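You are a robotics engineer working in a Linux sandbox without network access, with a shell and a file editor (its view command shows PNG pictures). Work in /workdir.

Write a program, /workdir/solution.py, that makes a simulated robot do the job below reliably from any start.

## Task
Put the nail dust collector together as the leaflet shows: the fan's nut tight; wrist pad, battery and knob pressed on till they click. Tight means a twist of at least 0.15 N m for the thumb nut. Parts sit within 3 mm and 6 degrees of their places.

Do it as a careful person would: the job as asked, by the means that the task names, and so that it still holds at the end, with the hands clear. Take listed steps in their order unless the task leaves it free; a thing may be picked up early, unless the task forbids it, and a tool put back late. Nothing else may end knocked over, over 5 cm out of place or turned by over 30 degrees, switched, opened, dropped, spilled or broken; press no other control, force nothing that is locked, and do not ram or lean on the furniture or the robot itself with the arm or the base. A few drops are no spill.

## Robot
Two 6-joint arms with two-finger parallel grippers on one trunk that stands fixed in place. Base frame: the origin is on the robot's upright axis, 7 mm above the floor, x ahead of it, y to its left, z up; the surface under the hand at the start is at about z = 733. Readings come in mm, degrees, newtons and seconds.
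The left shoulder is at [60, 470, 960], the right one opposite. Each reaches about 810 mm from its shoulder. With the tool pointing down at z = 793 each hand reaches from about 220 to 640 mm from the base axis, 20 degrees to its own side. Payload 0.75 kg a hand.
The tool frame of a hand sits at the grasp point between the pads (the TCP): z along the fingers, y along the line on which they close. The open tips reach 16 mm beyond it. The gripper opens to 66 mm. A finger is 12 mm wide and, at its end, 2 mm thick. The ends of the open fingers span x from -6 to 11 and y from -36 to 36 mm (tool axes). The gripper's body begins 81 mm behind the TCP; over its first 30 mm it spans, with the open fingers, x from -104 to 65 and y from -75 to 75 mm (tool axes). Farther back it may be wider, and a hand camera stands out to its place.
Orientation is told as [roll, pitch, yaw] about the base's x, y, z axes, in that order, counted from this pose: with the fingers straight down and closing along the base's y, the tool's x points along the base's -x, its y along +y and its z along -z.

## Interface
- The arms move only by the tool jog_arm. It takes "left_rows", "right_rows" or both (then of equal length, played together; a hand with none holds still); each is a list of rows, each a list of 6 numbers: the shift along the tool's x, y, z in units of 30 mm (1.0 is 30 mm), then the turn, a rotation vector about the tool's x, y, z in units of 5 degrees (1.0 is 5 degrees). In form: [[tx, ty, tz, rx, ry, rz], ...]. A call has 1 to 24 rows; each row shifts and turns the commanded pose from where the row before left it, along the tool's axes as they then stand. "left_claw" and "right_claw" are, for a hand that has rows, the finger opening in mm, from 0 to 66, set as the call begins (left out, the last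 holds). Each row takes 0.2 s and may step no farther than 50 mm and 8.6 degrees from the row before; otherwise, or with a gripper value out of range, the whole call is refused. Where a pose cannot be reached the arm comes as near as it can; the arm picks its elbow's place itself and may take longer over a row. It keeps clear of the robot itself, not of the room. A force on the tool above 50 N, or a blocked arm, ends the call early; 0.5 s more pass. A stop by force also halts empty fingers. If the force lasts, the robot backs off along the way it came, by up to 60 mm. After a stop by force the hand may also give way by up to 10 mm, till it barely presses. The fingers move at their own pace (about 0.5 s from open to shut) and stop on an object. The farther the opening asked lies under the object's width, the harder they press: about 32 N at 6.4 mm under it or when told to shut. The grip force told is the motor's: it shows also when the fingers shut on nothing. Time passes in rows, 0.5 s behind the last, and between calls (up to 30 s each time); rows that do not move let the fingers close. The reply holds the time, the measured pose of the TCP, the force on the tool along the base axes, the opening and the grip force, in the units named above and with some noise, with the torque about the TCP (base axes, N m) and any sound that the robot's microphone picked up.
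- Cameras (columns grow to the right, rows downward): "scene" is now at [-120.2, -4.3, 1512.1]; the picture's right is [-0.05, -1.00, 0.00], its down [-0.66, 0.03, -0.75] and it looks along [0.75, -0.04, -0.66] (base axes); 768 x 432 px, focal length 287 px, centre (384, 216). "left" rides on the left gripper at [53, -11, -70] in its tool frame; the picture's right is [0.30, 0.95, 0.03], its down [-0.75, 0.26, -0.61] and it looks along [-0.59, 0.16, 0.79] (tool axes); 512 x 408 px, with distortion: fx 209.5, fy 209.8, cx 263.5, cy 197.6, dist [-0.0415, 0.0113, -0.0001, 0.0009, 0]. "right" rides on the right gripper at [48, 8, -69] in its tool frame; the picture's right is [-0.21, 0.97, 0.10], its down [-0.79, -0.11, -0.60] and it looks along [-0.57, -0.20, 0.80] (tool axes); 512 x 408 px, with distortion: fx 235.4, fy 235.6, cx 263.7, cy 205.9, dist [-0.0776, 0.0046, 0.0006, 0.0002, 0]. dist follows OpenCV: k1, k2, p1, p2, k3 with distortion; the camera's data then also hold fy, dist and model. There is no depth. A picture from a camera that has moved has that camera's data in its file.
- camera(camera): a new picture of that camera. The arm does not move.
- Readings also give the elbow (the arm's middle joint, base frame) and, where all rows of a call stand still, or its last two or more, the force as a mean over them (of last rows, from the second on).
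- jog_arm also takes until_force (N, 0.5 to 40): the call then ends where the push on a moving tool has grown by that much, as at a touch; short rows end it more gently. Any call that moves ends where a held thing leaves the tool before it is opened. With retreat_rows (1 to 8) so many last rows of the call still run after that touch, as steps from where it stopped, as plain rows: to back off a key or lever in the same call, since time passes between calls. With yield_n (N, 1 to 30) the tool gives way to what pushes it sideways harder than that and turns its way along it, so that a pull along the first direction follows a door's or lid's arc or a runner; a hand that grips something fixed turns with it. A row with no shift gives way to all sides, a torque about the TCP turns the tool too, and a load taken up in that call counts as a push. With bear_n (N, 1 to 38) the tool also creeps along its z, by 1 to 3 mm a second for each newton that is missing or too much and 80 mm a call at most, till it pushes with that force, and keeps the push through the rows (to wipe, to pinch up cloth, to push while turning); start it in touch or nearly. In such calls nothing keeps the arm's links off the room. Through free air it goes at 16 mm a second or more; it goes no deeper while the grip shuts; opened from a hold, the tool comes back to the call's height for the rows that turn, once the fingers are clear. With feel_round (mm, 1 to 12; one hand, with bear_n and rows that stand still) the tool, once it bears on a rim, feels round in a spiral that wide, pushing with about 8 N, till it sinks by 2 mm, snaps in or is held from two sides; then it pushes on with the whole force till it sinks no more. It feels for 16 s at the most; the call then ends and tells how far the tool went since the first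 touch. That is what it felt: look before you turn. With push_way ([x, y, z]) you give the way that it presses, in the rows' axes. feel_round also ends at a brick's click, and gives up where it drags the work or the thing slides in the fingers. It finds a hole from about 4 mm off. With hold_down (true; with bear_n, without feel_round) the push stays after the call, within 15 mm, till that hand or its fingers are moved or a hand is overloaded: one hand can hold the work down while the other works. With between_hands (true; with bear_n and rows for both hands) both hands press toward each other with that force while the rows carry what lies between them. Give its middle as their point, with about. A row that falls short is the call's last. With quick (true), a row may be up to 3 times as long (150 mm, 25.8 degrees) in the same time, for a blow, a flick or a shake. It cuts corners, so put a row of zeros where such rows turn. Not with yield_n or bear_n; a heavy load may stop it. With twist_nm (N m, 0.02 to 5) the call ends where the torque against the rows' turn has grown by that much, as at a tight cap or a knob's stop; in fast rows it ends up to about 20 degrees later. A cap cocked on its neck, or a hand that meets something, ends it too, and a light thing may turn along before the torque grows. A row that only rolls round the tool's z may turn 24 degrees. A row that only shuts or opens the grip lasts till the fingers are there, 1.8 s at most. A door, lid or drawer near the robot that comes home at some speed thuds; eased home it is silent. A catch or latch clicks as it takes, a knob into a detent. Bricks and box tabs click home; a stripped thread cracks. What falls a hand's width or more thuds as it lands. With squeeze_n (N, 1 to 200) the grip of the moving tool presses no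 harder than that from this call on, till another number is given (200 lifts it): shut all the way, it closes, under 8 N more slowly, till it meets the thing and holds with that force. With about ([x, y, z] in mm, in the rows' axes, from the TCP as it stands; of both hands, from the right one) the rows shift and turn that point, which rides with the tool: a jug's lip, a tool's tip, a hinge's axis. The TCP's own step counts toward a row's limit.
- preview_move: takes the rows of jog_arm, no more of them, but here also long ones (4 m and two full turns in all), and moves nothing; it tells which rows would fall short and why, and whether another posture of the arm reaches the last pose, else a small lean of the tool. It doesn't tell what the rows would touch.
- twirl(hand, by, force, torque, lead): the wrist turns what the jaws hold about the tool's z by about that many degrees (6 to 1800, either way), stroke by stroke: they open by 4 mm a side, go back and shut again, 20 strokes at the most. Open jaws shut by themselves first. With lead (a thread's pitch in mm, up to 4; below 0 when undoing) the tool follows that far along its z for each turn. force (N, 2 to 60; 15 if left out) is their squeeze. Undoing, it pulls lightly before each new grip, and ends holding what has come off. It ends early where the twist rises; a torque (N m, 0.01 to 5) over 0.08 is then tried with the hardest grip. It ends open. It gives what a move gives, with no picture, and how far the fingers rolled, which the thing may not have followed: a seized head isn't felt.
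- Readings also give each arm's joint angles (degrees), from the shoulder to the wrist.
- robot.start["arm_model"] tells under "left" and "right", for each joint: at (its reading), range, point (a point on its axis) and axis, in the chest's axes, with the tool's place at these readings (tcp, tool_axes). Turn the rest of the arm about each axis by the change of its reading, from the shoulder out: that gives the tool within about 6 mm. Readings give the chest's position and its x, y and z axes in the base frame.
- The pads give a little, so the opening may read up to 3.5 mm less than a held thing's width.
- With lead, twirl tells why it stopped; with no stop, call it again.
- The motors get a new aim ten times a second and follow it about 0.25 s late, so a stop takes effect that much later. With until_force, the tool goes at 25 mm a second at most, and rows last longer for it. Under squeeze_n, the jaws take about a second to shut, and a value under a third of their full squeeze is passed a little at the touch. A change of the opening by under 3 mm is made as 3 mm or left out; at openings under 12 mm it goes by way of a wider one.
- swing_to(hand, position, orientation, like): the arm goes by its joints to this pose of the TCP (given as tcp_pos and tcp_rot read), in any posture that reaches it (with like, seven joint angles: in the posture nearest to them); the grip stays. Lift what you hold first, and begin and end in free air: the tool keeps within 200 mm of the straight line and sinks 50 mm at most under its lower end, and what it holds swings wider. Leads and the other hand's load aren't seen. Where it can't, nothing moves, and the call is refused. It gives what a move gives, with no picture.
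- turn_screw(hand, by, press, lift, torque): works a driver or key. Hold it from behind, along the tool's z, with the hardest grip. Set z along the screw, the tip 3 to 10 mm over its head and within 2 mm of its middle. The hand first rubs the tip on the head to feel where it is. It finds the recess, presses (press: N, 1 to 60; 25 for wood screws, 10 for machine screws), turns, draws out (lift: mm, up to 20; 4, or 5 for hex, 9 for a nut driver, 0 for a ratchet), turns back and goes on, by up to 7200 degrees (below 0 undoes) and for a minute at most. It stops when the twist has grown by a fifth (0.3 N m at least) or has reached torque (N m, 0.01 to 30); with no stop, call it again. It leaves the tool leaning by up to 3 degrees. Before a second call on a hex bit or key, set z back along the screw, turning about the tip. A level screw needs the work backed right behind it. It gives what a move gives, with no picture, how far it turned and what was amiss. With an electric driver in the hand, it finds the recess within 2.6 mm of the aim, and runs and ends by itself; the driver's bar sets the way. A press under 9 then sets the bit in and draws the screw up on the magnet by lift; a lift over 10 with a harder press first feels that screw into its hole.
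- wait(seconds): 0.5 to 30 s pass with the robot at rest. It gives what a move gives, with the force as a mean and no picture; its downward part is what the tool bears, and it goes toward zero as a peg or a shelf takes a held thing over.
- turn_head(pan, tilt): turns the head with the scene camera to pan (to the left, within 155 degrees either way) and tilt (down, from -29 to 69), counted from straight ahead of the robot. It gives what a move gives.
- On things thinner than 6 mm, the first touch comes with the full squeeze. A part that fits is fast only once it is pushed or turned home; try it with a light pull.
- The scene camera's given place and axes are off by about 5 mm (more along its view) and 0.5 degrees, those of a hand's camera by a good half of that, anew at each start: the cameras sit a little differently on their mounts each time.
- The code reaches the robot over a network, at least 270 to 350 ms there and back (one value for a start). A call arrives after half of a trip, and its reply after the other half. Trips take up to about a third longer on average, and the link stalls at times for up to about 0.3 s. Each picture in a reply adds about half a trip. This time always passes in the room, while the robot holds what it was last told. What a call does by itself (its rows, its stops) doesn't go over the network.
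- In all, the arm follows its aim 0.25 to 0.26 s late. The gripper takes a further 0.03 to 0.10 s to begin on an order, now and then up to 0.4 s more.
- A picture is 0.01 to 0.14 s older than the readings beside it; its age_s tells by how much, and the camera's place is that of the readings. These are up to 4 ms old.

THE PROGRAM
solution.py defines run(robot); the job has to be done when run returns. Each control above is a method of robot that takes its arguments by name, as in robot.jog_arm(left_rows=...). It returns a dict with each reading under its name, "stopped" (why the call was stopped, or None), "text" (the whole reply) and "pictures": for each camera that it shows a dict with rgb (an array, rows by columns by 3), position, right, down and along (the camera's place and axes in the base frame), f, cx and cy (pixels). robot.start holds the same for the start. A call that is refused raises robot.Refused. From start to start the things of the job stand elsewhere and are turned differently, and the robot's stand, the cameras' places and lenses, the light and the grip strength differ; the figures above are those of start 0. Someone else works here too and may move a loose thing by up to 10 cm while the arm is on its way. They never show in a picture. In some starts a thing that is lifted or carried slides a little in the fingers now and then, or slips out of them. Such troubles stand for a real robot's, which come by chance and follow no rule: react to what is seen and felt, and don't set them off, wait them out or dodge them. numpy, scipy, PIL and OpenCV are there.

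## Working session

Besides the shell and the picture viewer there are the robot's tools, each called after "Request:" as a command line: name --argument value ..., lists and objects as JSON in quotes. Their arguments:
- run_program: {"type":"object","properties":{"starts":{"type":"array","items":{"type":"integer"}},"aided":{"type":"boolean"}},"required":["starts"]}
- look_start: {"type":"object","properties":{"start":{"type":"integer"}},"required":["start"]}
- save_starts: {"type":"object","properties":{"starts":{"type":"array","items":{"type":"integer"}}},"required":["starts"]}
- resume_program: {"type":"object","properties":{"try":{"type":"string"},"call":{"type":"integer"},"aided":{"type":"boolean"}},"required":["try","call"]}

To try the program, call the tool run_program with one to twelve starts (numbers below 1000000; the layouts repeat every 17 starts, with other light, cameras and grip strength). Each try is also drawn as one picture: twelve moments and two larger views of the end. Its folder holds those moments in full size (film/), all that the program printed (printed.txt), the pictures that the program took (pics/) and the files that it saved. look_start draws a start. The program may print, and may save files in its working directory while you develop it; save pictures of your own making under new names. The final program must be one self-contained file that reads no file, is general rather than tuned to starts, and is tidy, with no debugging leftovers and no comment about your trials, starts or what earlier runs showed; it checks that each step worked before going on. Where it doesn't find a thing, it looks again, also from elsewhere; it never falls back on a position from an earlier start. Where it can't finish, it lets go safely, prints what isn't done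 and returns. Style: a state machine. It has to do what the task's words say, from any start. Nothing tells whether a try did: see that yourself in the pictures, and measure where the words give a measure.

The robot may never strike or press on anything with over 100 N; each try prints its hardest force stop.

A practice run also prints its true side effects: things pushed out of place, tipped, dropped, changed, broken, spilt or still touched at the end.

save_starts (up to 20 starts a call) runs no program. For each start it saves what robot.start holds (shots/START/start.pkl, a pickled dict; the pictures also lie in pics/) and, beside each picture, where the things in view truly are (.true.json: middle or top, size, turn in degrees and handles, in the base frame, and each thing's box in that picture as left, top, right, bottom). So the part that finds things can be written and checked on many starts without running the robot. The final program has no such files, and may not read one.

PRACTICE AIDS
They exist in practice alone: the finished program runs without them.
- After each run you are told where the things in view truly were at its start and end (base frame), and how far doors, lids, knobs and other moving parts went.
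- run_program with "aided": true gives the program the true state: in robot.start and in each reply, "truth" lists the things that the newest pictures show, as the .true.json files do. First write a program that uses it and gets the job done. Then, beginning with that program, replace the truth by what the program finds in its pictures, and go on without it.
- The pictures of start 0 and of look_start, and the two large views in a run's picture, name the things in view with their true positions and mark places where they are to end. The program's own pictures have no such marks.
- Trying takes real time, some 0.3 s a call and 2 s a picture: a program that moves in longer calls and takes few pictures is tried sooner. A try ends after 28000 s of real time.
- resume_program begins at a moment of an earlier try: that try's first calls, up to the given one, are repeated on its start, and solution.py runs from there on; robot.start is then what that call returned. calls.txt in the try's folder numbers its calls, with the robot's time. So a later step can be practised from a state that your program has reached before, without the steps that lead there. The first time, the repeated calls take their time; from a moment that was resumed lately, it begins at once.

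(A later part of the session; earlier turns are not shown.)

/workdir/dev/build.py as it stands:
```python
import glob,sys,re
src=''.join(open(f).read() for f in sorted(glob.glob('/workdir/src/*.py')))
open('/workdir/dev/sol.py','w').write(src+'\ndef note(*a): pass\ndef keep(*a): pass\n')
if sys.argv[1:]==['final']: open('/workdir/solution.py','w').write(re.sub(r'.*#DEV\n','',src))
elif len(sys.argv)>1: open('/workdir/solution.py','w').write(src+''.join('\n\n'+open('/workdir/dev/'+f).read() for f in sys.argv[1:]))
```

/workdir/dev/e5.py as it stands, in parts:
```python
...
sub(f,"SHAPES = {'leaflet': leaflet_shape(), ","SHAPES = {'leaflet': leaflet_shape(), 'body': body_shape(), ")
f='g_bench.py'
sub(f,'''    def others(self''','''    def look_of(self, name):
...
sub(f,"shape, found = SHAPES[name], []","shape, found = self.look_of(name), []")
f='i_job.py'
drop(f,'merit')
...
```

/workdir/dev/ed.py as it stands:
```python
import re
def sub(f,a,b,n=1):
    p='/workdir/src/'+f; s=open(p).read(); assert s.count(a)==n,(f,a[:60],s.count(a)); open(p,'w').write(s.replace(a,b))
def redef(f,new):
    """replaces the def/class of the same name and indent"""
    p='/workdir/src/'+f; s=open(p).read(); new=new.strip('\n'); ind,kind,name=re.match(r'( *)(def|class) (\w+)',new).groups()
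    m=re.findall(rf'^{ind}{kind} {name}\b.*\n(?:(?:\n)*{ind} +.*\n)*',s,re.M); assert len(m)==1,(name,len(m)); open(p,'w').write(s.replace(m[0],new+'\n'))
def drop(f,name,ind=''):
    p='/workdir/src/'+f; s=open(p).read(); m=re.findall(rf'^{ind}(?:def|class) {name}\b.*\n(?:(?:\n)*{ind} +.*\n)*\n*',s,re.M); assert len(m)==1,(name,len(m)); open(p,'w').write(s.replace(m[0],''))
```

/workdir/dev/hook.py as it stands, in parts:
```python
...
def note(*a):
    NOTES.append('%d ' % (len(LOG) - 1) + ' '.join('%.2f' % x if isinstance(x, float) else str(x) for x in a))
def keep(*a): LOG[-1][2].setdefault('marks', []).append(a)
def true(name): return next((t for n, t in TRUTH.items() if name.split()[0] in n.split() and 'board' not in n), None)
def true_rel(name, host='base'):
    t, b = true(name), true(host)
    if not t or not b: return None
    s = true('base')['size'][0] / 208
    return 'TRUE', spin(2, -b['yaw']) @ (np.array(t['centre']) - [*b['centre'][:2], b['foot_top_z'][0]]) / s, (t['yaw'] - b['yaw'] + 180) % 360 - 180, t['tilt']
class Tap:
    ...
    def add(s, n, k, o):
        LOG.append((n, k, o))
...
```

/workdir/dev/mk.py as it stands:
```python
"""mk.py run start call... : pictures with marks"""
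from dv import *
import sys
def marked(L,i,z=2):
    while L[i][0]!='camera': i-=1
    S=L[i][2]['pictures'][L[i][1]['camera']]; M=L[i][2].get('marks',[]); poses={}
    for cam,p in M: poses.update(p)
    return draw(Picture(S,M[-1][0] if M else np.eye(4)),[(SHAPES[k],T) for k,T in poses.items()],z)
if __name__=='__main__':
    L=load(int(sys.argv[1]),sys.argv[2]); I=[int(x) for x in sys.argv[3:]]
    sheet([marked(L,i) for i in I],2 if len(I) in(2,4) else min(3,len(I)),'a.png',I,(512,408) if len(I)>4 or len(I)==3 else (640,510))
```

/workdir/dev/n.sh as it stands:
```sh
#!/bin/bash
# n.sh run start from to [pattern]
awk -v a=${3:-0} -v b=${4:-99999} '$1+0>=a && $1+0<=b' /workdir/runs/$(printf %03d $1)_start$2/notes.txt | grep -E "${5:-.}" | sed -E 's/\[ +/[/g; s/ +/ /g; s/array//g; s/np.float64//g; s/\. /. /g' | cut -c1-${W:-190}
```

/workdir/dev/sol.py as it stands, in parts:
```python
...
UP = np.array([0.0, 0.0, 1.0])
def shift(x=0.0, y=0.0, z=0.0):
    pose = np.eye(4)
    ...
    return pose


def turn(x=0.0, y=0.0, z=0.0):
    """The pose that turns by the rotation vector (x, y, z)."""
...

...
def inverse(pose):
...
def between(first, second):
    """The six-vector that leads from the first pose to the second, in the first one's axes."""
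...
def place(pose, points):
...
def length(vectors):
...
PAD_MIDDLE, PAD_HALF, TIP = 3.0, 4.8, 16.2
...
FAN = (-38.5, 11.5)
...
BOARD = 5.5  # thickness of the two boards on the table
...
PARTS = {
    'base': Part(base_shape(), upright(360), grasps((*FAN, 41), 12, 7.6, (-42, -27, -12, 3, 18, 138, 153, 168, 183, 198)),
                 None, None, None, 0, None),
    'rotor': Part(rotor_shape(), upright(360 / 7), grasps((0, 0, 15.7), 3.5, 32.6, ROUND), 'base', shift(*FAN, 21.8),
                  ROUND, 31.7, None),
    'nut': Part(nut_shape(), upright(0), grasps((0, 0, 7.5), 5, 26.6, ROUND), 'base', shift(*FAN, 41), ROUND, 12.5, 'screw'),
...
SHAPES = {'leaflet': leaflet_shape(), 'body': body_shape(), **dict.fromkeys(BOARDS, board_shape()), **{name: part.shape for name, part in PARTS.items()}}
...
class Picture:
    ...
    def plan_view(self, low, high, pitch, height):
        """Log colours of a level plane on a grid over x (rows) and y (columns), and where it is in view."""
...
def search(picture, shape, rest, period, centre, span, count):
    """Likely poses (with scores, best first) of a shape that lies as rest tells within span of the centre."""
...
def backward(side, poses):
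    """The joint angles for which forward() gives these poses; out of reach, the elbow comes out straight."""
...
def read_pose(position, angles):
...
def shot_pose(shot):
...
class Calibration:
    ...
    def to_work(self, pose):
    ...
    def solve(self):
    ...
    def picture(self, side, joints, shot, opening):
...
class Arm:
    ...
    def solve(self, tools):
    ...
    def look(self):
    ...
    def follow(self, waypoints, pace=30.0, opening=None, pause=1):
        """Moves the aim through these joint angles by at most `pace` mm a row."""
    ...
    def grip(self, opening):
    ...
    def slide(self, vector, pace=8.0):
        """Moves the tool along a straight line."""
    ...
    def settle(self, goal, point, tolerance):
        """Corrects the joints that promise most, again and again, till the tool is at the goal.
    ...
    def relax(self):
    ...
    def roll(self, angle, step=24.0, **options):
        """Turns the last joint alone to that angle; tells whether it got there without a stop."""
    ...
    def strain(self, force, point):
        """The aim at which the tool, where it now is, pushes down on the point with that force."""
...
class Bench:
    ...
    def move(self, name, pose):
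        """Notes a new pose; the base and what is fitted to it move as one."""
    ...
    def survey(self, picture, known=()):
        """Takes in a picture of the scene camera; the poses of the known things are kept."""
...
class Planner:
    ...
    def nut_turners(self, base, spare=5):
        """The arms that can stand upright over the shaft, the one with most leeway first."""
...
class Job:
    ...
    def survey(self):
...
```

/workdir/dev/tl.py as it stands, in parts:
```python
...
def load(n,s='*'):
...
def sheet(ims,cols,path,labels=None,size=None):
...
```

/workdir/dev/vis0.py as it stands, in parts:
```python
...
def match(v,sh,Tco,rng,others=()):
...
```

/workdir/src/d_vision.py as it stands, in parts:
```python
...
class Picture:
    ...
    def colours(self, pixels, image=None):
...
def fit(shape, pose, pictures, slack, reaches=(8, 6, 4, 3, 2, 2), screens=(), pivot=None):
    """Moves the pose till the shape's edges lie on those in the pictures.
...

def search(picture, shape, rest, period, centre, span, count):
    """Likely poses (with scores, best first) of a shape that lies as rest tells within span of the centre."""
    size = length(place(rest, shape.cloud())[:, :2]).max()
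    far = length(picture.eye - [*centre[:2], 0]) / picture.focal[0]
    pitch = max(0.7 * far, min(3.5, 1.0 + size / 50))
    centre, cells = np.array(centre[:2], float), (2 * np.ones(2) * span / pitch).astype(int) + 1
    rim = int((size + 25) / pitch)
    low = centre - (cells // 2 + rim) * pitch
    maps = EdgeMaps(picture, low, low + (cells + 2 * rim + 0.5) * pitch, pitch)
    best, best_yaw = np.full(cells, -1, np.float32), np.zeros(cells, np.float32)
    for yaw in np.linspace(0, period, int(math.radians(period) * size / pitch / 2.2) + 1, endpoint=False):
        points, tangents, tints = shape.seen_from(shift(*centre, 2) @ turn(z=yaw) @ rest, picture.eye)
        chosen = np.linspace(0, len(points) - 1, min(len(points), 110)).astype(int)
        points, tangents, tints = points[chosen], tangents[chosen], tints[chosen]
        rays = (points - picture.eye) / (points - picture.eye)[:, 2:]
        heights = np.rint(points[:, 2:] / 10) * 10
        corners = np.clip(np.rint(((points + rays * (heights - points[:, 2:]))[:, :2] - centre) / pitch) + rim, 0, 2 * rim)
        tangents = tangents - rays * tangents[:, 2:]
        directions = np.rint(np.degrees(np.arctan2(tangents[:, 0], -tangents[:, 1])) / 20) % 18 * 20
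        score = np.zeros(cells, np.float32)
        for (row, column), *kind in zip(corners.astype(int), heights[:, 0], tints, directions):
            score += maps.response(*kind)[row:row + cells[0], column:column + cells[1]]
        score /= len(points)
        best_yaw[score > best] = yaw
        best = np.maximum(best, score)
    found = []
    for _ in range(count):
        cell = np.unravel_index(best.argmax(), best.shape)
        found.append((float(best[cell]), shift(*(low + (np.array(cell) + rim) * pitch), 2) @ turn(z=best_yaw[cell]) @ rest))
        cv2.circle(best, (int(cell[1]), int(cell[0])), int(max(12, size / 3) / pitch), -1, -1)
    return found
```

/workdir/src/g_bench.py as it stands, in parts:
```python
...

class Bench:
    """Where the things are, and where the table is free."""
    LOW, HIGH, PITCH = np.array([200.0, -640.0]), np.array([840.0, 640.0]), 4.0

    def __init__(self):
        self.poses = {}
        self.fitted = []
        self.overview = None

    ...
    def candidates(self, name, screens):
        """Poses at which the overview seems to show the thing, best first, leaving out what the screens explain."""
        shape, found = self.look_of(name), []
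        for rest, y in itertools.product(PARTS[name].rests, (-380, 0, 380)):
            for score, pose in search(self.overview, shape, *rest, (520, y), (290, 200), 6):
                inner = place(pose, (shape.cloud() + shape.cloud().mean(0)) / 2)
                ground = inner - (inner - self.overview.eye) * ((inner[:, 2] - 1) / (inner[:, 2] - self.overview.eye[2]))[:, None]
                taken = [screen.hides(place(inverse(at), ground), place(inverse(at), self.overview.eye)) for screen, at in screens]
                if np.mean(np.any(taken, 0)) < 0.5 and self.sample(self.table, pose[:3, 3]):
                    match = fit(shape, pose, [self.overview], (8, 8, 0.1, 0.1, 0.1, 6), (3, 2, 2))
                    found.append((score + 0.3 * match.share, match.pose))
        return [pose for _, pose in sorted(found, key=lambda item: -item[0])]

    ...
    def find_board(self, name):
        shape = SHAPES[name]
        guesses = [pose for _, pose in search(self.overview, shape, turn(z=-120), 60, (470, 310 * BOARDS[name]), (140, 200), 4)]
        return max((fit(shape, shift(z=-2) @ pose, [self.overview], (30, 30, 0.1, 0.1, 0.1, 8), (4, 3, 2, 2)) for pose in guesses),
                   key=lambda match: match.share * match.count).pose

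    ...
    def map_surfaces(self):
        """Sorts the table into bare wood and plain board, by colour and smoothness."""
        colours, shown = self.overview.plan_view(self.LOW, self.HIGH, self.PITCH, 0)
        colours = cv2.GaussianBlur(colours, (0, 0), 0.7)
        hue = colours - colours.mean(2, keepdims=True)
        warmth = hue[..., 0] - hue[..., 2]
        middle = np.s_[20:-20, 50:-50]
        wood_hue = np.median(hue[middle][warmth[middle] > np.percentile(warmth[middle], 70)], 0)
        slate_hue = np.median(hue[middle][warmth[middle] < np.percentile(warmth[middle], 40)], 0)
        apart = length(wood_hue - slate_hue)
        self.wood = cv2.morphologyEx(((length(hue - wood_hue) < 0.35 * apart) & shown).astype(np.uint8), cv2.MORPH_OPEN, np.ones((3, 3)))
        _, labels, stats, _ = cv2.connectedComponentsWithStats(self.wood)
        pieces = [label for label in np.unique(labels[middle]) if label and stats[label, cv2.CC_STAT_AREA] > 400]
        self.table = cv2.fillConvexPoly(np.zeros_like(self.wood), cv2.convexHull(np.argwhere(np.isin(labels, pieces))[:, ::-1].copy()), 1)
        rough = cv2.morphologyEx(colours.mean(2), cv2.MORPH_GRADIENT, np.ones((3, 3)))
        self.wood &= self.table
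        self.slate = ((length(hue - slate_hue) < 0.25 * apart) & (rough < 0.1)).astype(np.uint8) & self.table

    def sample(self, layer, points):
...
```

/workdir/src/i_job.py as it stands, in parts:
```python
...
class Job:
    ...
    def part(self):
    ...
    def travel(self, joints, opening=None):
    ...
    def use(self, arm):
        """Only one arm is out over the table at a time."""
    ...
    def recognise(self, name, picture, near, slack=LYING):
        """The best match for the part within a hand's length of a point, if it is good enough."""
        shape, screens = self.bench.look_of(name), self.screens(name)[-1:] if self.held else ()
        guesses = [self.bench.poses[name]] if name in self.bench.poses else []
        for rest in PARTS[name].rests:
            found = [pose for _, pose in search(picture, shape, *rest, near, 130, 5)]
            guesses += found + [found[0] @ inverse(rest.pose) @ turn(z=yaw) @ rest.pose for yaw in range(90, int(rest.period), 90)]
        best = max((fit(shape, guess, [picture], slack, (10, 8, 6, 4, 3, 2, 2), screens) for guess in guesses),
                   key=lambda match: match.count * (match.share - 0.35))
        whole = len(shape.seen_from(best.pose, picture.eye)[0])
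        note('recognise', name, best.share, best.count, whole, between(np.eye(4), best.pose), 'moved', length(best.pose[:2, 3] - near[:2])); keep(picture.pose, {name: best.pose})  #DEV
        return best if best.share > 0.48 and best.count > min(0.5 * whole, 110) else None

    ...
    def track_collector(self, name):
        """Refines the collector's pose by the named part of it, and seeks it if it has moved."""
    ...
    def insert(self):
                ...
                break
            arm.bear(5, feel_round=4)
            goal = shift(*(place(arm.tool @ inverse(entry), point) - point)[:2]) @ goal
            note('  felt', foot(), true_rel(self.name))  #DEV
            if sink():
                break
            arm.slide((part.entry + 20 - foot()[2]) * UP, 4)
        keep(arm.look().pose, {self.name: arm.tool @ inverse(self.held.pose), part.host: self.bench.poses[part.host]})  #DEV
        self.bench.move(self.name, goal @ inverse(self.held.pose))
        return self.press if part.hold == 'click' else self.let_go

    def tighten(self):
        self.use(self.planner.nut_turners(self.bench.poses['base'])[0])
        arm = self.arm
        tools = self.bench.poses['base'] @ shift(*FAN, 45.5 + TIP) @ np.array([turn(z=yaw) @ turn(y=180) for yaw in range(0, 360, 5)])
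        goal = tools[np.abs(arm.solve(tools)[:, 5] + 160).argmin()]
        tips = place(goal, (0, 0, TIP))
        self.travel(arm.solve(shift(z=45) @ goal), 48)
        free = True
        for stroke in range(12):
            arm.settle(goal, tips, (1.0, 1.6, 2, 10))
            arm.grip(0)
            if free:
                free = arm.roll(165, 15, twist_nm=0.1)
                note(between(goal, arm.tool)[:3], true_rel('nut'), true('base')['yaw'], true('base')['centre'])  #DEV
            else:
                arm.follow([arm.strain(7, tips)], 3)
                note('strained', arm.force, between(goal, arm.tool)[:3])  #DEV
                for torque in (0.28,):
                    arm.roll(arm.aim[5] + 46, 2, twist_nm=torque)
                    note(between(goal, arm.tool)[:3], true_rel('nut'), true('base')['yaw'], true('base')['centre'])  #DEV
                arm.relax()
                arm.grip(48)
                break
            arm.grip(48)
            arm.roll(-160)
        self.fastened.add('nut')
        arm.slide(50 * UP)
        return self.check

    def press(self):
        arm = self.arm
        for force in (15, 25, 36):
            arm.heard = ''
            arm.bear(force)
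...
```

Request:
run_program --starts '[3,7]' --aided true

```text
start 3: the program ran to its end; ended at 715 s after 306 calls; force stops 0; side effects: dc carbon is still touched; picture: runs/015_start3/film.png
truly, at the start (base frame, mm): dust collector base middle [443.0, -115.0, 770.0], turned 3.0 degrees; black fan rotor middle [472.0, 108.0, 759.0], turned 43.0 degrees; white fan duct middle [520.0, 298.0, 787.0], turned -117.0 degrees; teal carbon filter middle [411.0, -445.0, 757.0], turned 9.0 degrees; yellow pleated filter middle [517.0, -273.0, 757.0], turned 98.0 degrees; metal grille middle [407.0, -315.0, 757.0], turned -174.0 degrees; thumb nut middle [318.0, 83.0, 756.0], turned -83.0 degrees; pink wrist pad middle [569.0, -411.0, 767.0], turned 100.0 degrees; blue battery pack middle [351.0, 178.0, 761.0], turned -177.0 degrees; black speed knob middle [512.0, -436.0, 758.0], turned 179.0 degrees; duct board middle [392.0, 202.0, 751.0], turned -86.0 degrees; filter board middle [462.0, -363.0, 753.0], turned -81.0 degrees; leaflet middle [715.0, -21.0, 877.0], turned -84.0 degrees
truly, at the end (base frame, mm): dust collector base middle [491.0, -128.0, 770.0], turned 8.0 degrees; black fan rotor middle [453.0, -122.0, 775.0], turned 7.0 degrees; white fan duct middle [412.0, -118.0, 803.0], turned 7.0 degrees; teal carbon filter middle [421.0, -108.0, 870.0], turned -10.0 degrees; yellow pleated filter middle [516.0, -275.0, 757.0], turned 98.0 degrees; metal grille middle [407.0, -318.0, 757.0], turned -173.0 degrees; thumb nut middle [452.0, -122.0, 791.0], turned -21.0 degrees; pink wrist pad middle [570.0, -413.0, 767.0], turned 100.0 degrees; blue battery pack middle [351.0, 178.0, 761.0], turned -177.0 degrees; black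 speed knob middle [513.0, -438.0, 758.0], turned 179.0 degrees; filter board middle [463.0, -366.0, 753.0], turned -81.0 degrees; leaflet middle [715.0, -21.0, 877.0], turned -84.0 degrees; duct board middle [392.0, 202.0, 751.0], turned -86.0 degrees
nut: the collector is not where it was
duct: the collector is not where it was
teal filter: the collector is not where it was

start 7: the program ran to its end; ended at 725 s after 311 calls; force stops 0; side effects: none; picture: runs/015_start7/film.png
truly, at the start (base frame, mm): dust collector base middle [368.0, -100.0, 772.0], turned 108.0 degrees; black fan rotor middle [578.0, 143.0, 761.0], turned 144.0 degrees; white fan duct middle [488.0, 333.0, 789.0], turned 140.0 degrees; teal carbon filter middle [381.0, -331.0, 759.0], turned -166.0 degrees; yellow pleated filter middle [425.0, -468.0, 759.0], turned -77.0 degrees; metal grille middle [546.0, -219.0, 758.0], turned -69.0 degrees; thumb nut middle [378.0, 127.0, 758.0], turned 135.0 degrees; pink wrist pad middle [550.0, -299.0, 767.0], turned 161.0 degrees; blue battery pack middle [341.0, 181.0, 763.0], turned -32.0 degrees; black speed knob middle [667.0, -406.0, 754.0], turned -105.0 degrees; duct board middle [465.0, 215.0, 753.0], turned -89.0 degrees; filter board middle [485.0, -379.0, 755.0], turned -76.0 degrees
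truly, at the end (base frame, mm): dust collector base middle [361.0, -100.0, 772.0], turned 99.0 degrees; black fan rotor middle [356.0, -138.0, 777.0], turned 82.0 degrees; white fan duct middle [366.0, -137.0, 800.0], turned 99.0 degrees; yellow pleated filter middle [356.0, -138.0, 827.0], turned -81.0 degrees; metal grille middle [546.0, -219.0, 758.0], turned -69.0 degrees; thumb nut middle [356.0, -138.0, 792.0], turned -128.0 degrees; pink wrist pad middle [550.0, -299.0, 767.0], turned 161.0 degrees; blue battery pack middle [337.0, 173.0, 763.0], turned -33.0 degrees; black speed knob middle [667.0, -406.0, 754.0], turned -105.0 degrees; filter board middle [485.0, -379.0, 755.0], turned -76.0 degrees; duct board middle [466.0, 212.0, 753.0], turned -89.0 degrees
grille: not found
grille: not found
grille: not found
grille: not found
```

```bash
cd /workdir/dev && sed -i "s/| cut -c1/| sed -E \"s\/; the commanded.*\/\/; s\/'TRUE', \/T\/; s\/-0\\\\. \/0 \/g; s\/0\\\\. \/0 \/g\" | cut -c1/" n.sh && W=170 ./n.sh 15 3 40 999 "down|felt|bear|roll|strained|check |SETB|recognise base"; echo;  W=170 ./n.sh 15 7 130 999 "down|felt|bear|roll|strained|check |sink|recognise gr"; for s in 3 7; do ./n.sh 15 $s 0 999 settled | awk '{printf "%s ",$3}'; echo; done
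```

```text
65 down [-0.7 0.3 27.4 -0.2 -0.5 -15.6] (T([-38.5, 12.3, 59.7]), -16.0, 1)
73 == check rotor left
75 check 0.73 153 [0.6 -0.3 -0.3 -0.4 -0.1 -0.8] (T([-37.4, 10.9, 31.9]), -16.0, 0)
105 down [1.1 0.7 12.1 -0.1 0 -44.1] (T([-37.4, 11.9, 58.7]), -127.0, 3)
106 bear 5 {'feel_round': 4} [-2.1 -3.4 5.1] | stopped in row 4 (right hand): it sank and bears again, or is held from two sides
107 felt [0.2 0 8.6 -0.5 0.2 -45. ] (T([-38.5, 10.9, 55.6]), -123.0, 0)
112 == check nut right
114 check 0.82 74 [-0.7 1.7 3.1 -0.6 -0.3 0 ] (T([-38.5, 10.9, 55.6]), -123.0, 0)
121 roll 165 {'twist_nm': 0.1} 164.42 [-16. -6. 6.] 24.80 
131 roll 165 {'twist_nm': 0.1} 164.51 [6. -3. -1.] 23.40 
136 roll 165 {'twist_nm': 0.1} 164.53 [12. 3. 2.] 23.40 
141 roll 165 {'twist_nm': 0.1} 164.41 [-1. 17. 4.] 23.40 
146 roll 165 {'twist_nm': 0.1} 164.55 [19. -15. 0.] 23.40 
151 roll 165 {'twist_nm': 0.1} 164.35 [4. -23. 4.] 23.10 
158 roll 165 {'twist_nm': 0.1} 164.42 [-9. 10 2.] 0.00 
165 roll 165 {'twist_nm': 0.1} 164.63 [9. -13. 0.] 0.00 
171 roll 165 {'twist_nm': 0.1} 164.68 [5. -4. 2.] 0.00 
187 roll 165 {'twist_nm': 0.1} 165.19 [5. -2. 1.] 0.00 
196 roll 165 {'twist_nm': 0.1} 165.03 [4. -10 -1.] 0.00 
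205 roll 165 {'twist_nm': 0.1} 164.92 [7. -9. 2.] 0.00 
208 == check nut right
210 recognise base 0.43 202 331 [496.7 -131.7 1.9 0 0 7.5] moved 50.51
210 SETBACK the collector is not where it was
250 down [-0.1 -0.9 5.3 -0.2 0.7 0.1] (T([-81.2, 21.8, 64.9]), -4.0, 13)
251 bear 5 {'feel_round': 4} [-1. -0.3 1.4] | stopped in row 4 (left hand): it sank and bears again, or is held from two sides
252 felt [1.9 -1.5 0.1 -0.6 0.6 0.4] (T([-80.3, 20.6, 62.8]), -5.0, 14)
256 == check duct left
259 recognise base 0.37 198 361 [451.5 -126. 2. 0 0 -10 ] moved 8.76
259 SETBACK the collector is not where it was
287 recognise base 0.52 148 364 [457.6 -126.9 2. 0 0 -9. ] moved 13.05
301 down [1.8 1.5 40.1 0.6 -1.4 0 ] (T([-68.7, 29.4, 110.2]), -18.0, 14)
302 bear 5 {'feel_round': 4} [4.8 4.3 6.2] 
303 felt [3.8 -7.1 41.2 -0.6 -0.8 1.9] (T([-68.9, 20.1, 111.2]), -16.0, 13)
306 recognise base 0.65 49 321 [466.8 -125.7 2. 0 0 -10.6] moved 9.10
306 SETBACK the collector is not where it was

136 roll 165 {'twist_nm': 0.1} 164.84 [12. -25. 2.] 23.30 
142 roll 165 {'twist_nm': 0.1} 164.80 [17. -11. 8.] 23.30 
148 roll 165 {'twist_nm': 0.1} 164.71 [-5. -9. 4.] 23.30 
155 roll 165 {'twist_nm': 0.1} 164.94 [6. 12. 5.] 22.90 
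160 roll 165 {'twist_nm': 0.1} -64.62 [-20 32. -26.] 16.60 stopped in row 8 (right hand): the torque grew by the amount asked
167 strained [3.5 3.6 13.1] [0.6 -1.3 -0.8]
168 roll -112.68 {'twist_nm': 0.28} -114.28 [-11. 14. 6.] 22.20 stopped in row 24 (right hand): the torque grew by the amount asked
172 == check nut right
174 check 0.05 74 [-0.1 0.3 0.1 -0.2 0 0 ] (T([-38. , 11.3, 47.6]), 133.0, 0)
209 down [-1.8 -1.7 10.3 -0.7 1.2 0.2] (T([-39. , -1.2, 67.3]), 0.0, 1)
210 bear 5 {'feel_round': 4} [-2.4 4.9 -2. ] stopped in row 4 (left hand): it sank and bears again, or is held from two sides
211 felt [-2.4 0.1 1.3 -1.2 1.2 0.2] (T([-39.6, 1. , 59. ]), 0.0, 2)
215 == check duct left
217 check 0.86 277 [2.8 -0.5 -1.5 -0.1 0 0.3] (T([-37.6, 0.7, 55.9]), 0.0, 0)
253 down [0.2 -0.4 31.1 0.2 -0.3 0 ] (T([-37.9, 12.3, 99.3]), -180.0, 0)
254 sink [0.4 -0.1 21.2 0.4 0.1 0.3] [1. 0.3 2.2] (T([-36.8, 12.1, 90 ]), -180.0, 0)
255 sink [0.1 -0.2 11.7 0.6 0.3 0.5] [1.5 1.3 1.6] (T([-36.8, 12.1, 80.7]), -179.0, 0)
256 sink [0.3 -0.2 1.8 0.5 0.1 0.3] [1.7 0.1 1.2] (T([-36.8, 12.1, 70.4]), -180.0, 0)
257 sink [0.1 -0.5 -1.3 0.4 0.2 0.5] [-0.1 0.6 14.8] (T([-36.8, 12.1, 67.3]), -179.0, 0)
261 == check teal filter right
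263 check 0.83 222 [2.1 -0.1 -1. 0.2 -0.9 0.6] (T([-36.8, 12.1, 67.3]), -179.0, 0)
287 down [-1.4 0.6 13.3 0.7 0.6 -0.1] (T([-38.9, 12.4, 97.3]), -180.0, 1)
288 sink [0 -1.3 6.7 -0.1 -0.1 0 ] [0.7 1.6 2.8] (T([-38. , 11.3, 90 ]), -180.0, 0)
289 sink [-0.3 -1. 0.7 -0.1 -0.1 0.1] [1.2 1.6 3. ] (T([-38. , 11.3, 84.9]), -180.0, 0)
293 == check yellow filter right
295 check 0.66 272 [3.1 -1.6 2.2 -1.4 -0.6 0 ] (T([-38. , 11.3, 83.8]), -180.0, 0)
299 recognise grille 0.24 284 284 [420.1 -497.5 1.2 0.9 0.2 103.5] moved 3.38
303 recognise grille 0.24 284 284 [423.3 -496.9 1.2 0.5 -0.3 103.7] moved 5.84
307 recognise grille 0.23 284 284 [423.5 -496.3 2.3 -0.2 0.1 13.8] moved 6.41
311 recognise grille 0.24 284 284 [423.3 -496.7 1.5 -0.5 0.1 13.7] moved 6.01
3 3 5 1 6 4 6 1 1 1 1 3 3 2 11 5 5 4 11 10 9 
3 5 5 3 3 3 2 3 2 2 3 1 2 4 9 4 10 3 1 
```

```bash
cd /workdir/dev && cat > q5.py <<'E'
from mk import *
L=load(15,7); ims=[marked(L,i) for i in (217,263,295)]
i=[i for i in range(296,299) if L[i][0]=='camera'][0]; ims.append(marked(L,i,3)[330:738,1180:1692])
ims+=[marked(L,i) for i in (252,258)]
sheet(ims,3,'a.png',None,(512,408))
E
python q5.py; ./n.sh 15 7 195 296 "track|hold" | cut -c1-110
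```

```text
195 hold 0.91 106 [0 0.1 0 0.3 -0.1 0 ] w 7.00
195 track base 0.79 80 new 0.80 80 [-0.3 0.6 0 0 0 0.1] [0 0 0.1 0 0 0 ]
198 hold 0.93 106 [0 0 0 0.2 0 0 ] w 7.00
198 track base 0.00 0 new 0.00 0 [0 0 0 0 0 0.] [0 0 0 0 0 0.]
217 track base 0.77 267 new 0.85 267 [-0.2 0.5 -0.1 0 0 -0.4] [0.5 -0.5 -0.6 -0.2 -0.2 0.1]
225 track teal filter 0.90 516 new 0.97 230 [-0.3 0.2 0.7 0.6 0.4 0.1] [0 0.1 0 0.1 0 0 ]
228 track teal filter 0.88 723 new 0.84 208 [-0.2 -0.2 0.2 -0.3 0.1 0 ] [0 -0.1 0 0 0 0 ]
233 track teal filter 0.80 632 new 0.85 195 [-0.1 -0.1 0.1 0 0 0 ] [-0.3 0 0.1 0.1 -0.1 0 ]
236 hold 0.83 155 [-0.4 0.3 0.2 0.1 0.3 -0.1] w 6.30
238 hold 0.82 155 [0.1 0.1 0 0.2 -0.4 0 ] w 6.30
238 track duct 0.89 186 new 0.86 186 [3.2 0 0 0 0 0.4] [0 -0.2 -0.3 0 -0.1 0 ]
241 hold 0.87 155 [0 0.1 -0.1 0.2 0.2 0 ] w 6.30
241 track duct 0.49 136 new 0.96 45 [0.1 -0.4 0 0 0 0 ] [0 0 0 0 0 -0.]
263 track base 0.58 363 new 0.81 365 [-2.7 0.2 -0.2 0 0 0 ] [0.4 -0.6 -1.3 0 -0.3 0 ]
269 track yellow filter 0.89 476 new 0.87 209 [0.2 0.1 0.9 0.4 -0.6 0.1] [0 0 0.2 0.1 0.1 0 ]
272 track yellow filter 0.84 688 new 0.76 212 [0.1 -0.1 -0.1 -0.2 0.2 -0.1] [0.1 0 0.1 0 0 0 ]
276 track yellow filter 0.70 615 new 0.71 194 [0.1 0.1 -0.1 0.4 0.2 0 ] [0.2 0.3 0.2 -0.1 -0.2 -0.1]
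279 hold 0.75 154 [-0.4 0.2 0.4 0.6 -0.6 -0.3] w 6.30
281 hold 0.60 154 [0 -0.1 0 -0.1 0.1 -0.1] w 6.30
281 track duct 0.85 117 new 0.89 126 [1.4 0 0 0 0 0.1] [0.4 -0.1 -0.4 0.2 -0.3 0.1]
284 hold 0.65 154 [0 0.1 0 0.1 0 0 ] w 6.30
284 track duct 0.56 151 new 0.90 71 [1.1 0 0 0 0 0 ] [-0.1 -0.3 -0.3 0.2 0.1 0 ]
295 track base 0.65 252 new 0.62 253 [-2.2 -0.2 0 0 0 -0.4] [-0.1 -0.2 -0.4 -0.1 0.1 0 ]
```

View /workdir/pics/a.png

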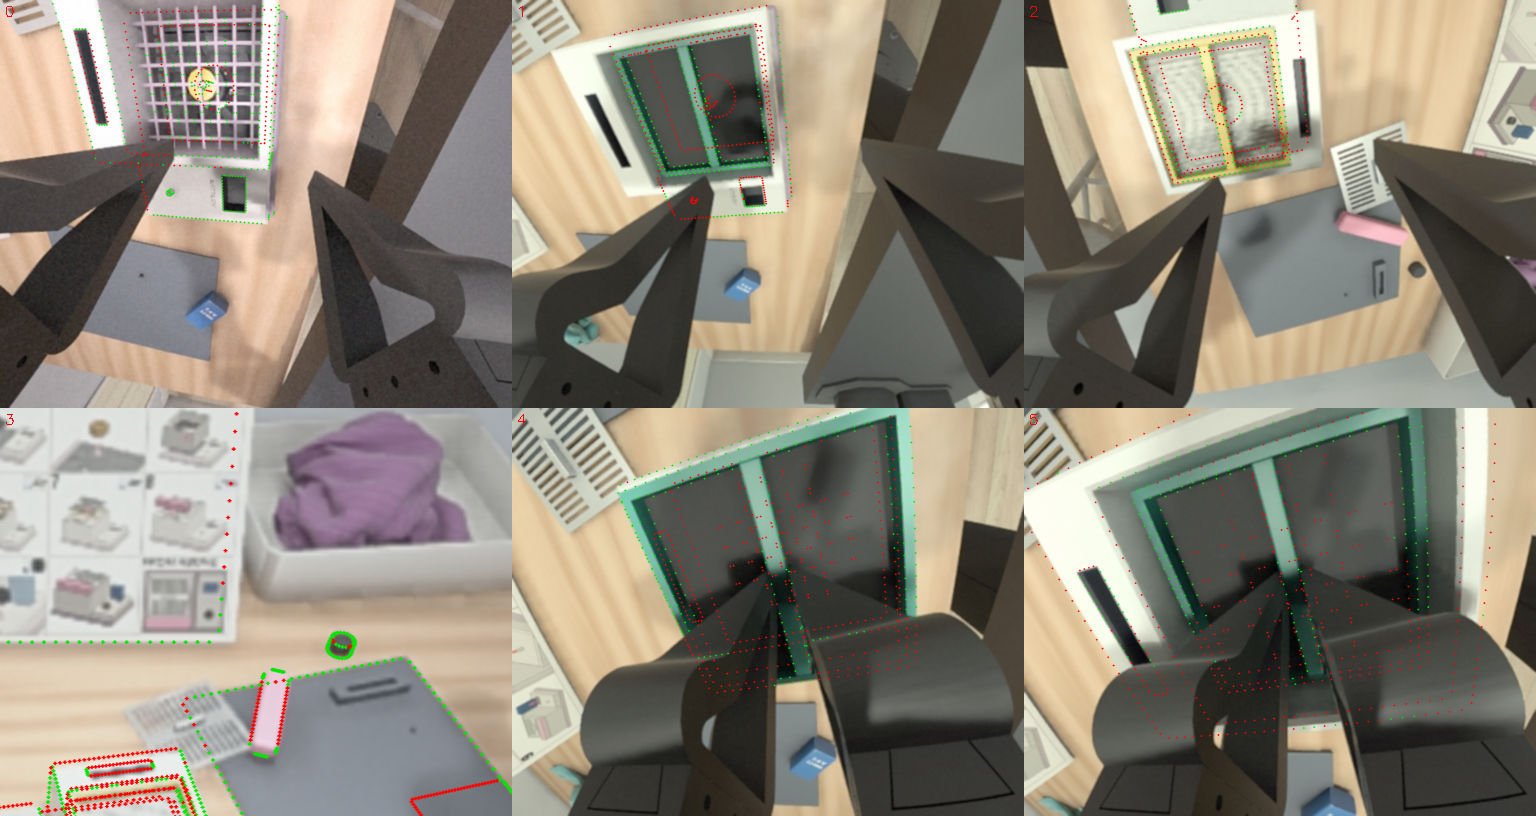

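```bash
cd /workdir/dev && cat >> dv.py <<'E'
import io,zlib,sol
class Dummy:
    class Refused(Exception): pass
def states(n,s): return pickle.load(open(f'/workdir/runs/{n:03d}_start{s}/states.pkl','rb'))
def job_at(n,s,call,state=None):
    S=states(n,s); key=[k for k in S if k[0]<=call and state in(None,k[1])][-1]
    class U(pickle.Unpickler):
        def persistent_load(s,i): return Dummy() if i=='robot' else None if i=='rgb' else getattr(sol,i)
    return U(io.BytesIO(zlib.decompress(S[key]))).load()[0]
def picture_at(L,i,job):
    side=L[i][1]['camera']; S=L[i][2]['pictures'][side]
    if side=='scene': return Picture(S,job.calibration.to_work(shot_pose(S)))
    o=[x[2] for x in L[:i] if 'left_tcp_pos' in x[2]][-1]
    return job.calibration.picture(side,backward(side,read_pose(o[side+'_tcp_pos'],o[side+'_tcp_rot'])),S,o[side+'_grip_width'])
E
cat > q6.py <<'E'
from dv import *
L=load(15,7); i=[i for i in range(296,299) if L[i][0]=='camera'][0]; j=job_at(15,7,i); b=j.bench; p=picture_at(L,i,j); b.survey(p,b.fitted)
for y in(-380,0): print([(round(s,2),T[:2,3].round()) for s,T in search(p,SHAPES['grille'],*PARTS['grille'].rests[0],(520,y),(290,200),8)])
m=(np.stack([b.wood*200+b.table*55,b.table*55,b.slate*200+b.table*55],-1)[::-1,::-1]).astype(np.uint8)
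c,_=p.plan_view(b.LOW,b.HIGH,2,0)
sheet([np.clip(np.exp(c)-14,0,255).astype(np.uint8)[::-1,::-1],m],2,'a.png')
E
python q6.py
```

```text
[(0.64, array([ 765., -259.])), (0.52, array([ 743., -256.])), (0.46, array([ 418., -499.])), (0.42, array([ 763., -222.])), (0.42, array([ 379., -335.])), (0.4, array([ 597., -454.])), (0.4, array([ 555., -231.])), (0.4, array([ 547., -467.]))]
[(0.54, array([ 409., -158.])), (0.5, array([738.,  87.])), (0.46, array([ 740., -146.])), (0.46, array([ 359., -156.])), (0.45, array([750., -30.])), (0.45, array([ 770., -151.])), (0.43, array([329., -57.])), (0.41, array([ 456., -149.]))]
```

View /workdir/pics/a.png

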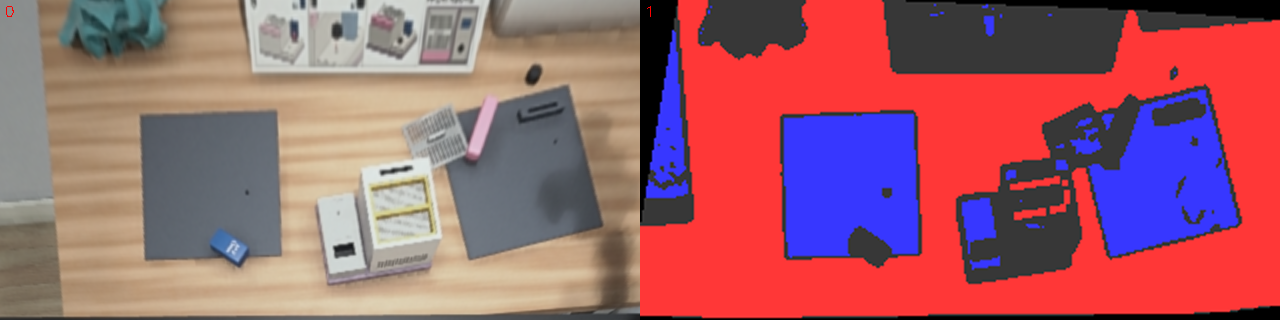

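```bash
cd /workdir/dev && ./n.sh 15 7 130 170 "\(T" | cut -c1-100; cat > e6.py <<'E'
from ed import *
f='d_vision.py'
sub(f,"def search(picture, shape, rest, period, centre, span, count):","def search(picture, shape, rest, period, centre, span, count, floor=0.0):")
sub(f,"shift(*centre, 2)","shift(*centre, floor)"); sub(f,"* pitch), 2) @ turn","* pitch), floor) @ turn")
f='g_bench.py'
sub(f,"shift(z=-2) @ pose","pose")
sub(f,"(520, y), (290, 200), 6)","(520, y), (290, 200), 12, likely_floor(name))")
sub(f,"found.append((score + 0.3 * match.share, match.pose))","found.append((score + 0.3 * match.share + 0.5 * self.sample(self.loose, ground).mean(), match.pose))")
sub(f,'''        self.slate = ((length(hue - slate_hue) < 0.25 * apart) & (rough < 0.1)).astype(np.uint8) & self.table
''','''        grey = (length(hue - slate_hue) < 0.25 * apart) & (rough < 0.1)
        self.slate = (grey & (colours.mean(2) < np.median(colours.mean(2)[middle][grey[middle]]) + 0.3)) & self.table
        things = cv2.morphologyEx(self.table & ~self.wood & ~self.slate, cv2.MORPH_OPEN, np.ones((3, 3)))
        _, labels = cv2.connectedComponents(cv2.morphologyEx(things, cv2.MORPH_OPEN, np.ones((9, 9))))
        self.loose = things & ~cv2.dilate(np.isin(labels, labels[-6][labels[-6] > 0]).astype(np.uint8), np.ones((5, 5)))
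''')
sub(f,'"""Sorts the table into bare wood and plain board, by colour and smoothness."""','"""Sorts the table into bare wood, plain board and loose things, by colour and smoothness."""')
sub(f,'''class Bench:''','''def likely_floor(name):
    return 0.0 if name == 'base' else BOARD / 2


class Bench:''')
f='i_job.py'
sub(f,"near, 130, 5)]","near, 130, 5, likely_floor(name))]")
redef(f,'''
    def tighten(self):
        """Winds the nut down stroke by stroke, and twists it tight while pressing the collector onto the table."""
        self.use(self.planner.nut_turners(self.bench.poses['base'])[0])
        arm = self.arm
        stands = shift(*FAN, 44.3 + TIP) @ np.array([turn(z=yaw) @ turn(y=180) @ shift(-1.7) for yaw in range(0, 360, 5)])
        stand = stands[np.abs(arm.solve(self.bench.poses['base'] @ stands)[:, 5] + 160).argmin()]
        self.travel(arm.solve(shift(z=45) @ self.bench.poses['base'] @ stand), 50)
        free = True
        for stroke in range(12):
            self.pictures = [arm.look()]
            self.track_collector('base')
            m = fit(SHAPES['nut'], self.bench.poses['base'] @ shift(*FAN, 45), self.pictures, (1, 1, 6, .1, .1, .1), (14, 10, 7, 4, 3, 2)); note('nut at', m.share, between(self.bench.poses['base'] @ shift(*FAN), m.pose)[:3]); keep(self.pictures[0].pose, {'nut': m.pose})  #DEV
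            goal = self.bench.poses['base'] @ stand
            arm.settle(goal, place(goal, (0, 0, TIP)), (0.9, 1.4, 2, 10))
            arm.grip(0)
            if free:
                free = arm.roll(165, 15, twist_nm=0.1)
                note(between(goal, arm.tool)[:3], true_rel('nut'), true('base')['yaw'], true('base')['centre'])  #DEV
            else:
                arm.follow([arm.strain(7, place(arm.tool, (0, 0, TIP)))], 3)
                note('strained', arm.force, between(goal, arm.tool)[:3])  #DEV
                arm.roll(arm.aim[5] + 46, 2, twist_nm=0.26)
                note(between(goal, arm.tool)[:3], true_rel('nut'), true('base')['yaw'], true('base')['centre'])  #DEV
                arm.relax()
                arm.grip(50)
                break
            arm.grip(50)
            arm.roll(-160)
        self.fastened.add('nut')
        arm.slide(50 * UP)
        return self.check
''')
E
python e6.py && python build.py hook.py && cat > q6.py <<'E'
from dv import *
L=load(15,7); i=[i for i in range(296,299) if L[i][0]=='camera'][0]; j=job_at(15,7,i); b=j.bench; p=picture_at(L,i,j); b.survey(p,b.fitted)
print({k:T[:2,3].round() for k,T in b.poses.items()})
E
python q6.py
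```

```text
{'base': array([ 362., -103.]), 'rotor': array([ 357., -142.]), 'nut': array([ 347., -139.]), 'duct': array([ 369., -143.]), 'teal filter': array([ 357., -145.]), 'yellow filter': array([ 357., -145.]), 'leaflet': array([787., -95.]), 'pad': array([ 560., -313.]), 'battery': array([352., 204.]), 'grille': array([ 556., -234.]), 'knob': array([ 676., -422.]), 'left board': array([463., 215.]), 'right board': array([ 489., -396.])}
```

```bash
cd /workdir/dev && python - <<'E'
from ed import *
sub('i_job.py',"self.bench.move(self.name, goal @ inverse(self.held.pose))","self.bench.move(self.name, shift(z=-part.entry) @ entry @ inverse(self.held.pose))")
E
python build.py hook.py && python -c "import sol"
```

```text
(no output)
```

Request:
run_program --starts '[3,7,10]' --aided true

```text
start 3: the program ran to its end; ended at 472 s after 207 calls; force stops 0; side effects: dc duct is still touched; picture: runs/016_start3/film.png
truly, at the start (base frame, mm): dust collector base middle [443.0, -115.0, 770.0], turned 3.0 degrees; black fan rotor middle [472.0, 108.0, 759.0], turned 43.0 degrees; white fan duct middle [520.0, 298.0, 787.0], turned -117.0 degrees; teal carbon filter middle [411.0, -445.0, 757.0], turned 9.0 degrees; yellow pleated filter middle [517.0, -273.0, 757.0], turned 98.0 degrees; metal grille middle [407.0, -315.0, 757.0], turned -174.0 degrees; thumb nut middle [318.0, 83.0, 756.0], turned -83.0 degrees; pink wrist pad middle [569.0, -411.0, 767.0], turned 100.0 degrees; blue battery pack middle [351.0, 178.0, 761.0], turned -177.0 degrees; black speed knob middle [512.0, -436.0, 758.0], turned 179.0 degrees; duct board middle [392.0, 202.0, 751.0], turned -86.0 degrees; filter board middle [462.0, -363.0, 753.0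], turned -81.0 degrees; leaflet middle [715.0, -21.0, 877.0], turned -84.0 degrees
truly, at the end (base frame, mm): dust collector base middle [430.0, -120.0, 770.0], turned -4.0 degrees; black fan rotor middle [394.0, -106.0, 775.0], turned -25.0 degrees; white fan duct middle [399.0, -115.0, 831.0], turned 2.0 degrees; teal carbon filter middle [411.0, -445.0, 757.0], turned 9.0 degrees; yellow pleated filter middle [517.0, -273.0, 757.0], turned 98.0 degrees; metal grille middle [407.0, -315.0, 757.0], turned -174.0 degrees; thumb nut middle [394.0, -106.0, 791.0], turned -25.0 degrees; pink wrist pad middle [569.0, -411.0, 767.0], turned 100.0 degrees; blue battery pack middle [351.0, 178.0, 761.0], turned -177.0 degrees; black speed knob middle [512.0, -436.0, 758.0], turned 179.0 degrees; duct board middle [392.0, 202.0, 751.0], turned -86.0 degrees; leaflet middle [715.0, -21.0, 877.0], turned -84.0 degrees; filter board middle [462.0, -363.0, 753.0], turned -81.0 degrees
nut: the collector is not where it was
duct: the collector is not where it was

start 7: the program ran to its end; ended at 757 s after 327 calls; force stops 0; side effects: dc filter is still touched; picture: runs/016_start7/film.png
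truly, at the start (base frame, mm): dust collector base middle [368.0, -100.0, 772.0], turned 108.0 degrees; black fan rotor middle [578.0, 143.0, 761.0], turned 144.0 degrees; white fan duct middle [488.0, 333.0, 789.0], turned 140.0 degrees; teal carbon filter middle [381.0, -331.0, 759.0], turned -166.0 degrees; yellow pleated filter middle [425.0, -468.0, 759.0], turned -77.0 degrees; metal grille middle [546.0, -219.0, 758.0], turned -69.0 degrees; thumb nut middle [378.0, 127.0, 758.0], turned 135.0 degrees; pink wrist pad middle [550.0, -299.0, 767.0], turned 161.0 degrees; blue battery pack middle [341.0, 181.0, 763.0], turned -32.0 degrees; black speed knob middle [667.0, -406.0, 754.0], turned -105.0 degrees; duct board middle [465.0, 215.0, 753.0], turned -89.0 degrees; filter board middle [485.0, -379.0, 755.0], turned -76.0 degrees
truly, at the end (base frame, mm): dust collector base middle [368.0, -88.0, 772.0], turned 112.0 degrees; black fan rotor middle [371.0, -126.0, 777.0], turned 89.0 degrees; white fan duct middle [378.0, -114.0, 804.0], turned 112.0 degrees; teal carbon filter middle [368.0, -118.0, 815.0], turned -68.0 degrees; yellow pleated filter middle [375.0, -125.0, 866.0], turned -67.0 degrees; metal grille middle [546.0, -219.0, 758.0], turned -69.0 degrees; thumb nut middle [371.0, -126.0, 799.0], turned 177.0 degrees; pink wrist pad middle [550.0, -299.0, 767.0], turned 161.0 degrees; blue battery pack middle [335.0, 189.0, 763.0], turned -34.0 degrees; filter board middle [485.0, -379.0, 755.0], turned -76.0 degrees; duct board middle [464.0, 221.0, 753.0], turned -90.0 degrees; leaflet middle [775.0, -81.0, 879.0], turned -91.0 degrees
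yellow filter: the collector is not where it was

start 10: the program ran to its end; ended at 335 s after 128 calls; force stops 0; side effects: none; picture: runs/016_start10/film.png
truly, at the start (base frame, mm): dust collector base middle [500.0, -65.0, 765.0], turned 86.0 degrees; black fan rotor middle [572.0, 149.0, 754.0], turned 71.0 degrees; white fan duct middle [561.0, 340.0, 783.0], turned 131.0 degrees; teal carbon filter middle [468.0, -423.0, 752.0], turned 8.0 degrees; yellow pleated filter middle [387.0, -298.0, 752.0], turned 102.0 degrees; metal grille middle [569.0, -249.0, 752.0], turned 10.0 degrees; thumb nut middle [475.0, 138.0, 751.0], turned -101.0 degrees; pink wrist pad middle [677.0, -404.0, 760.0], turned -68.0 degrees; blue battery pack middle [400.0, 267.0, 756.0], turned -83.0 degrees; black speed knob middle [593.0, -421.0, 753.0], turned -51.0 degrees; duct board middle [517.0, 214.0, 746.0], turned -88.0 degrees
truly, at the end (base frame, mm): dust collector base middle [500.0, -65.0, 765.0], turned 86.0 degrees; black fan rotor middle [486.0, -102.0, 770.0], turned -25.0 degrees; white fan duct middle [561.0, 340.0, 783.0], turned 131.0 degrees; teal carbon filter middle [468.0, -423.0, 752.0], turned 8.0 degrees; yellow pleated filter middle [387.0, -298.0, 752.0], turned 102.0 degrees; metal grille middle [569.0, -249.0, 752.0], turned 10.0 degrees; thumb nut middle [475.0, 138.0, 751.0], turned -101.0 degrees; pink wrist pad middle [677.0, -404.0, 760.0], turned -68.0 degrees; blue battery pack middle [400.0, 267.0, 756.0], turned -83.0 degrees; black speed knob middle [593.0, -421.0, 753.0], turned -51.0 degrees; duct board middle [517.0, 214.0, 746.0], turned -88.0 degrees; leaflet middle [801.0, 63.0, 871.0], turned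 -91.0 degrees; filter board middle [522.0, -336.0, 748.0], turned -78.0 degrees
nut: no grasp reaches it
nut: not found
nut: not found
nut: not found
```

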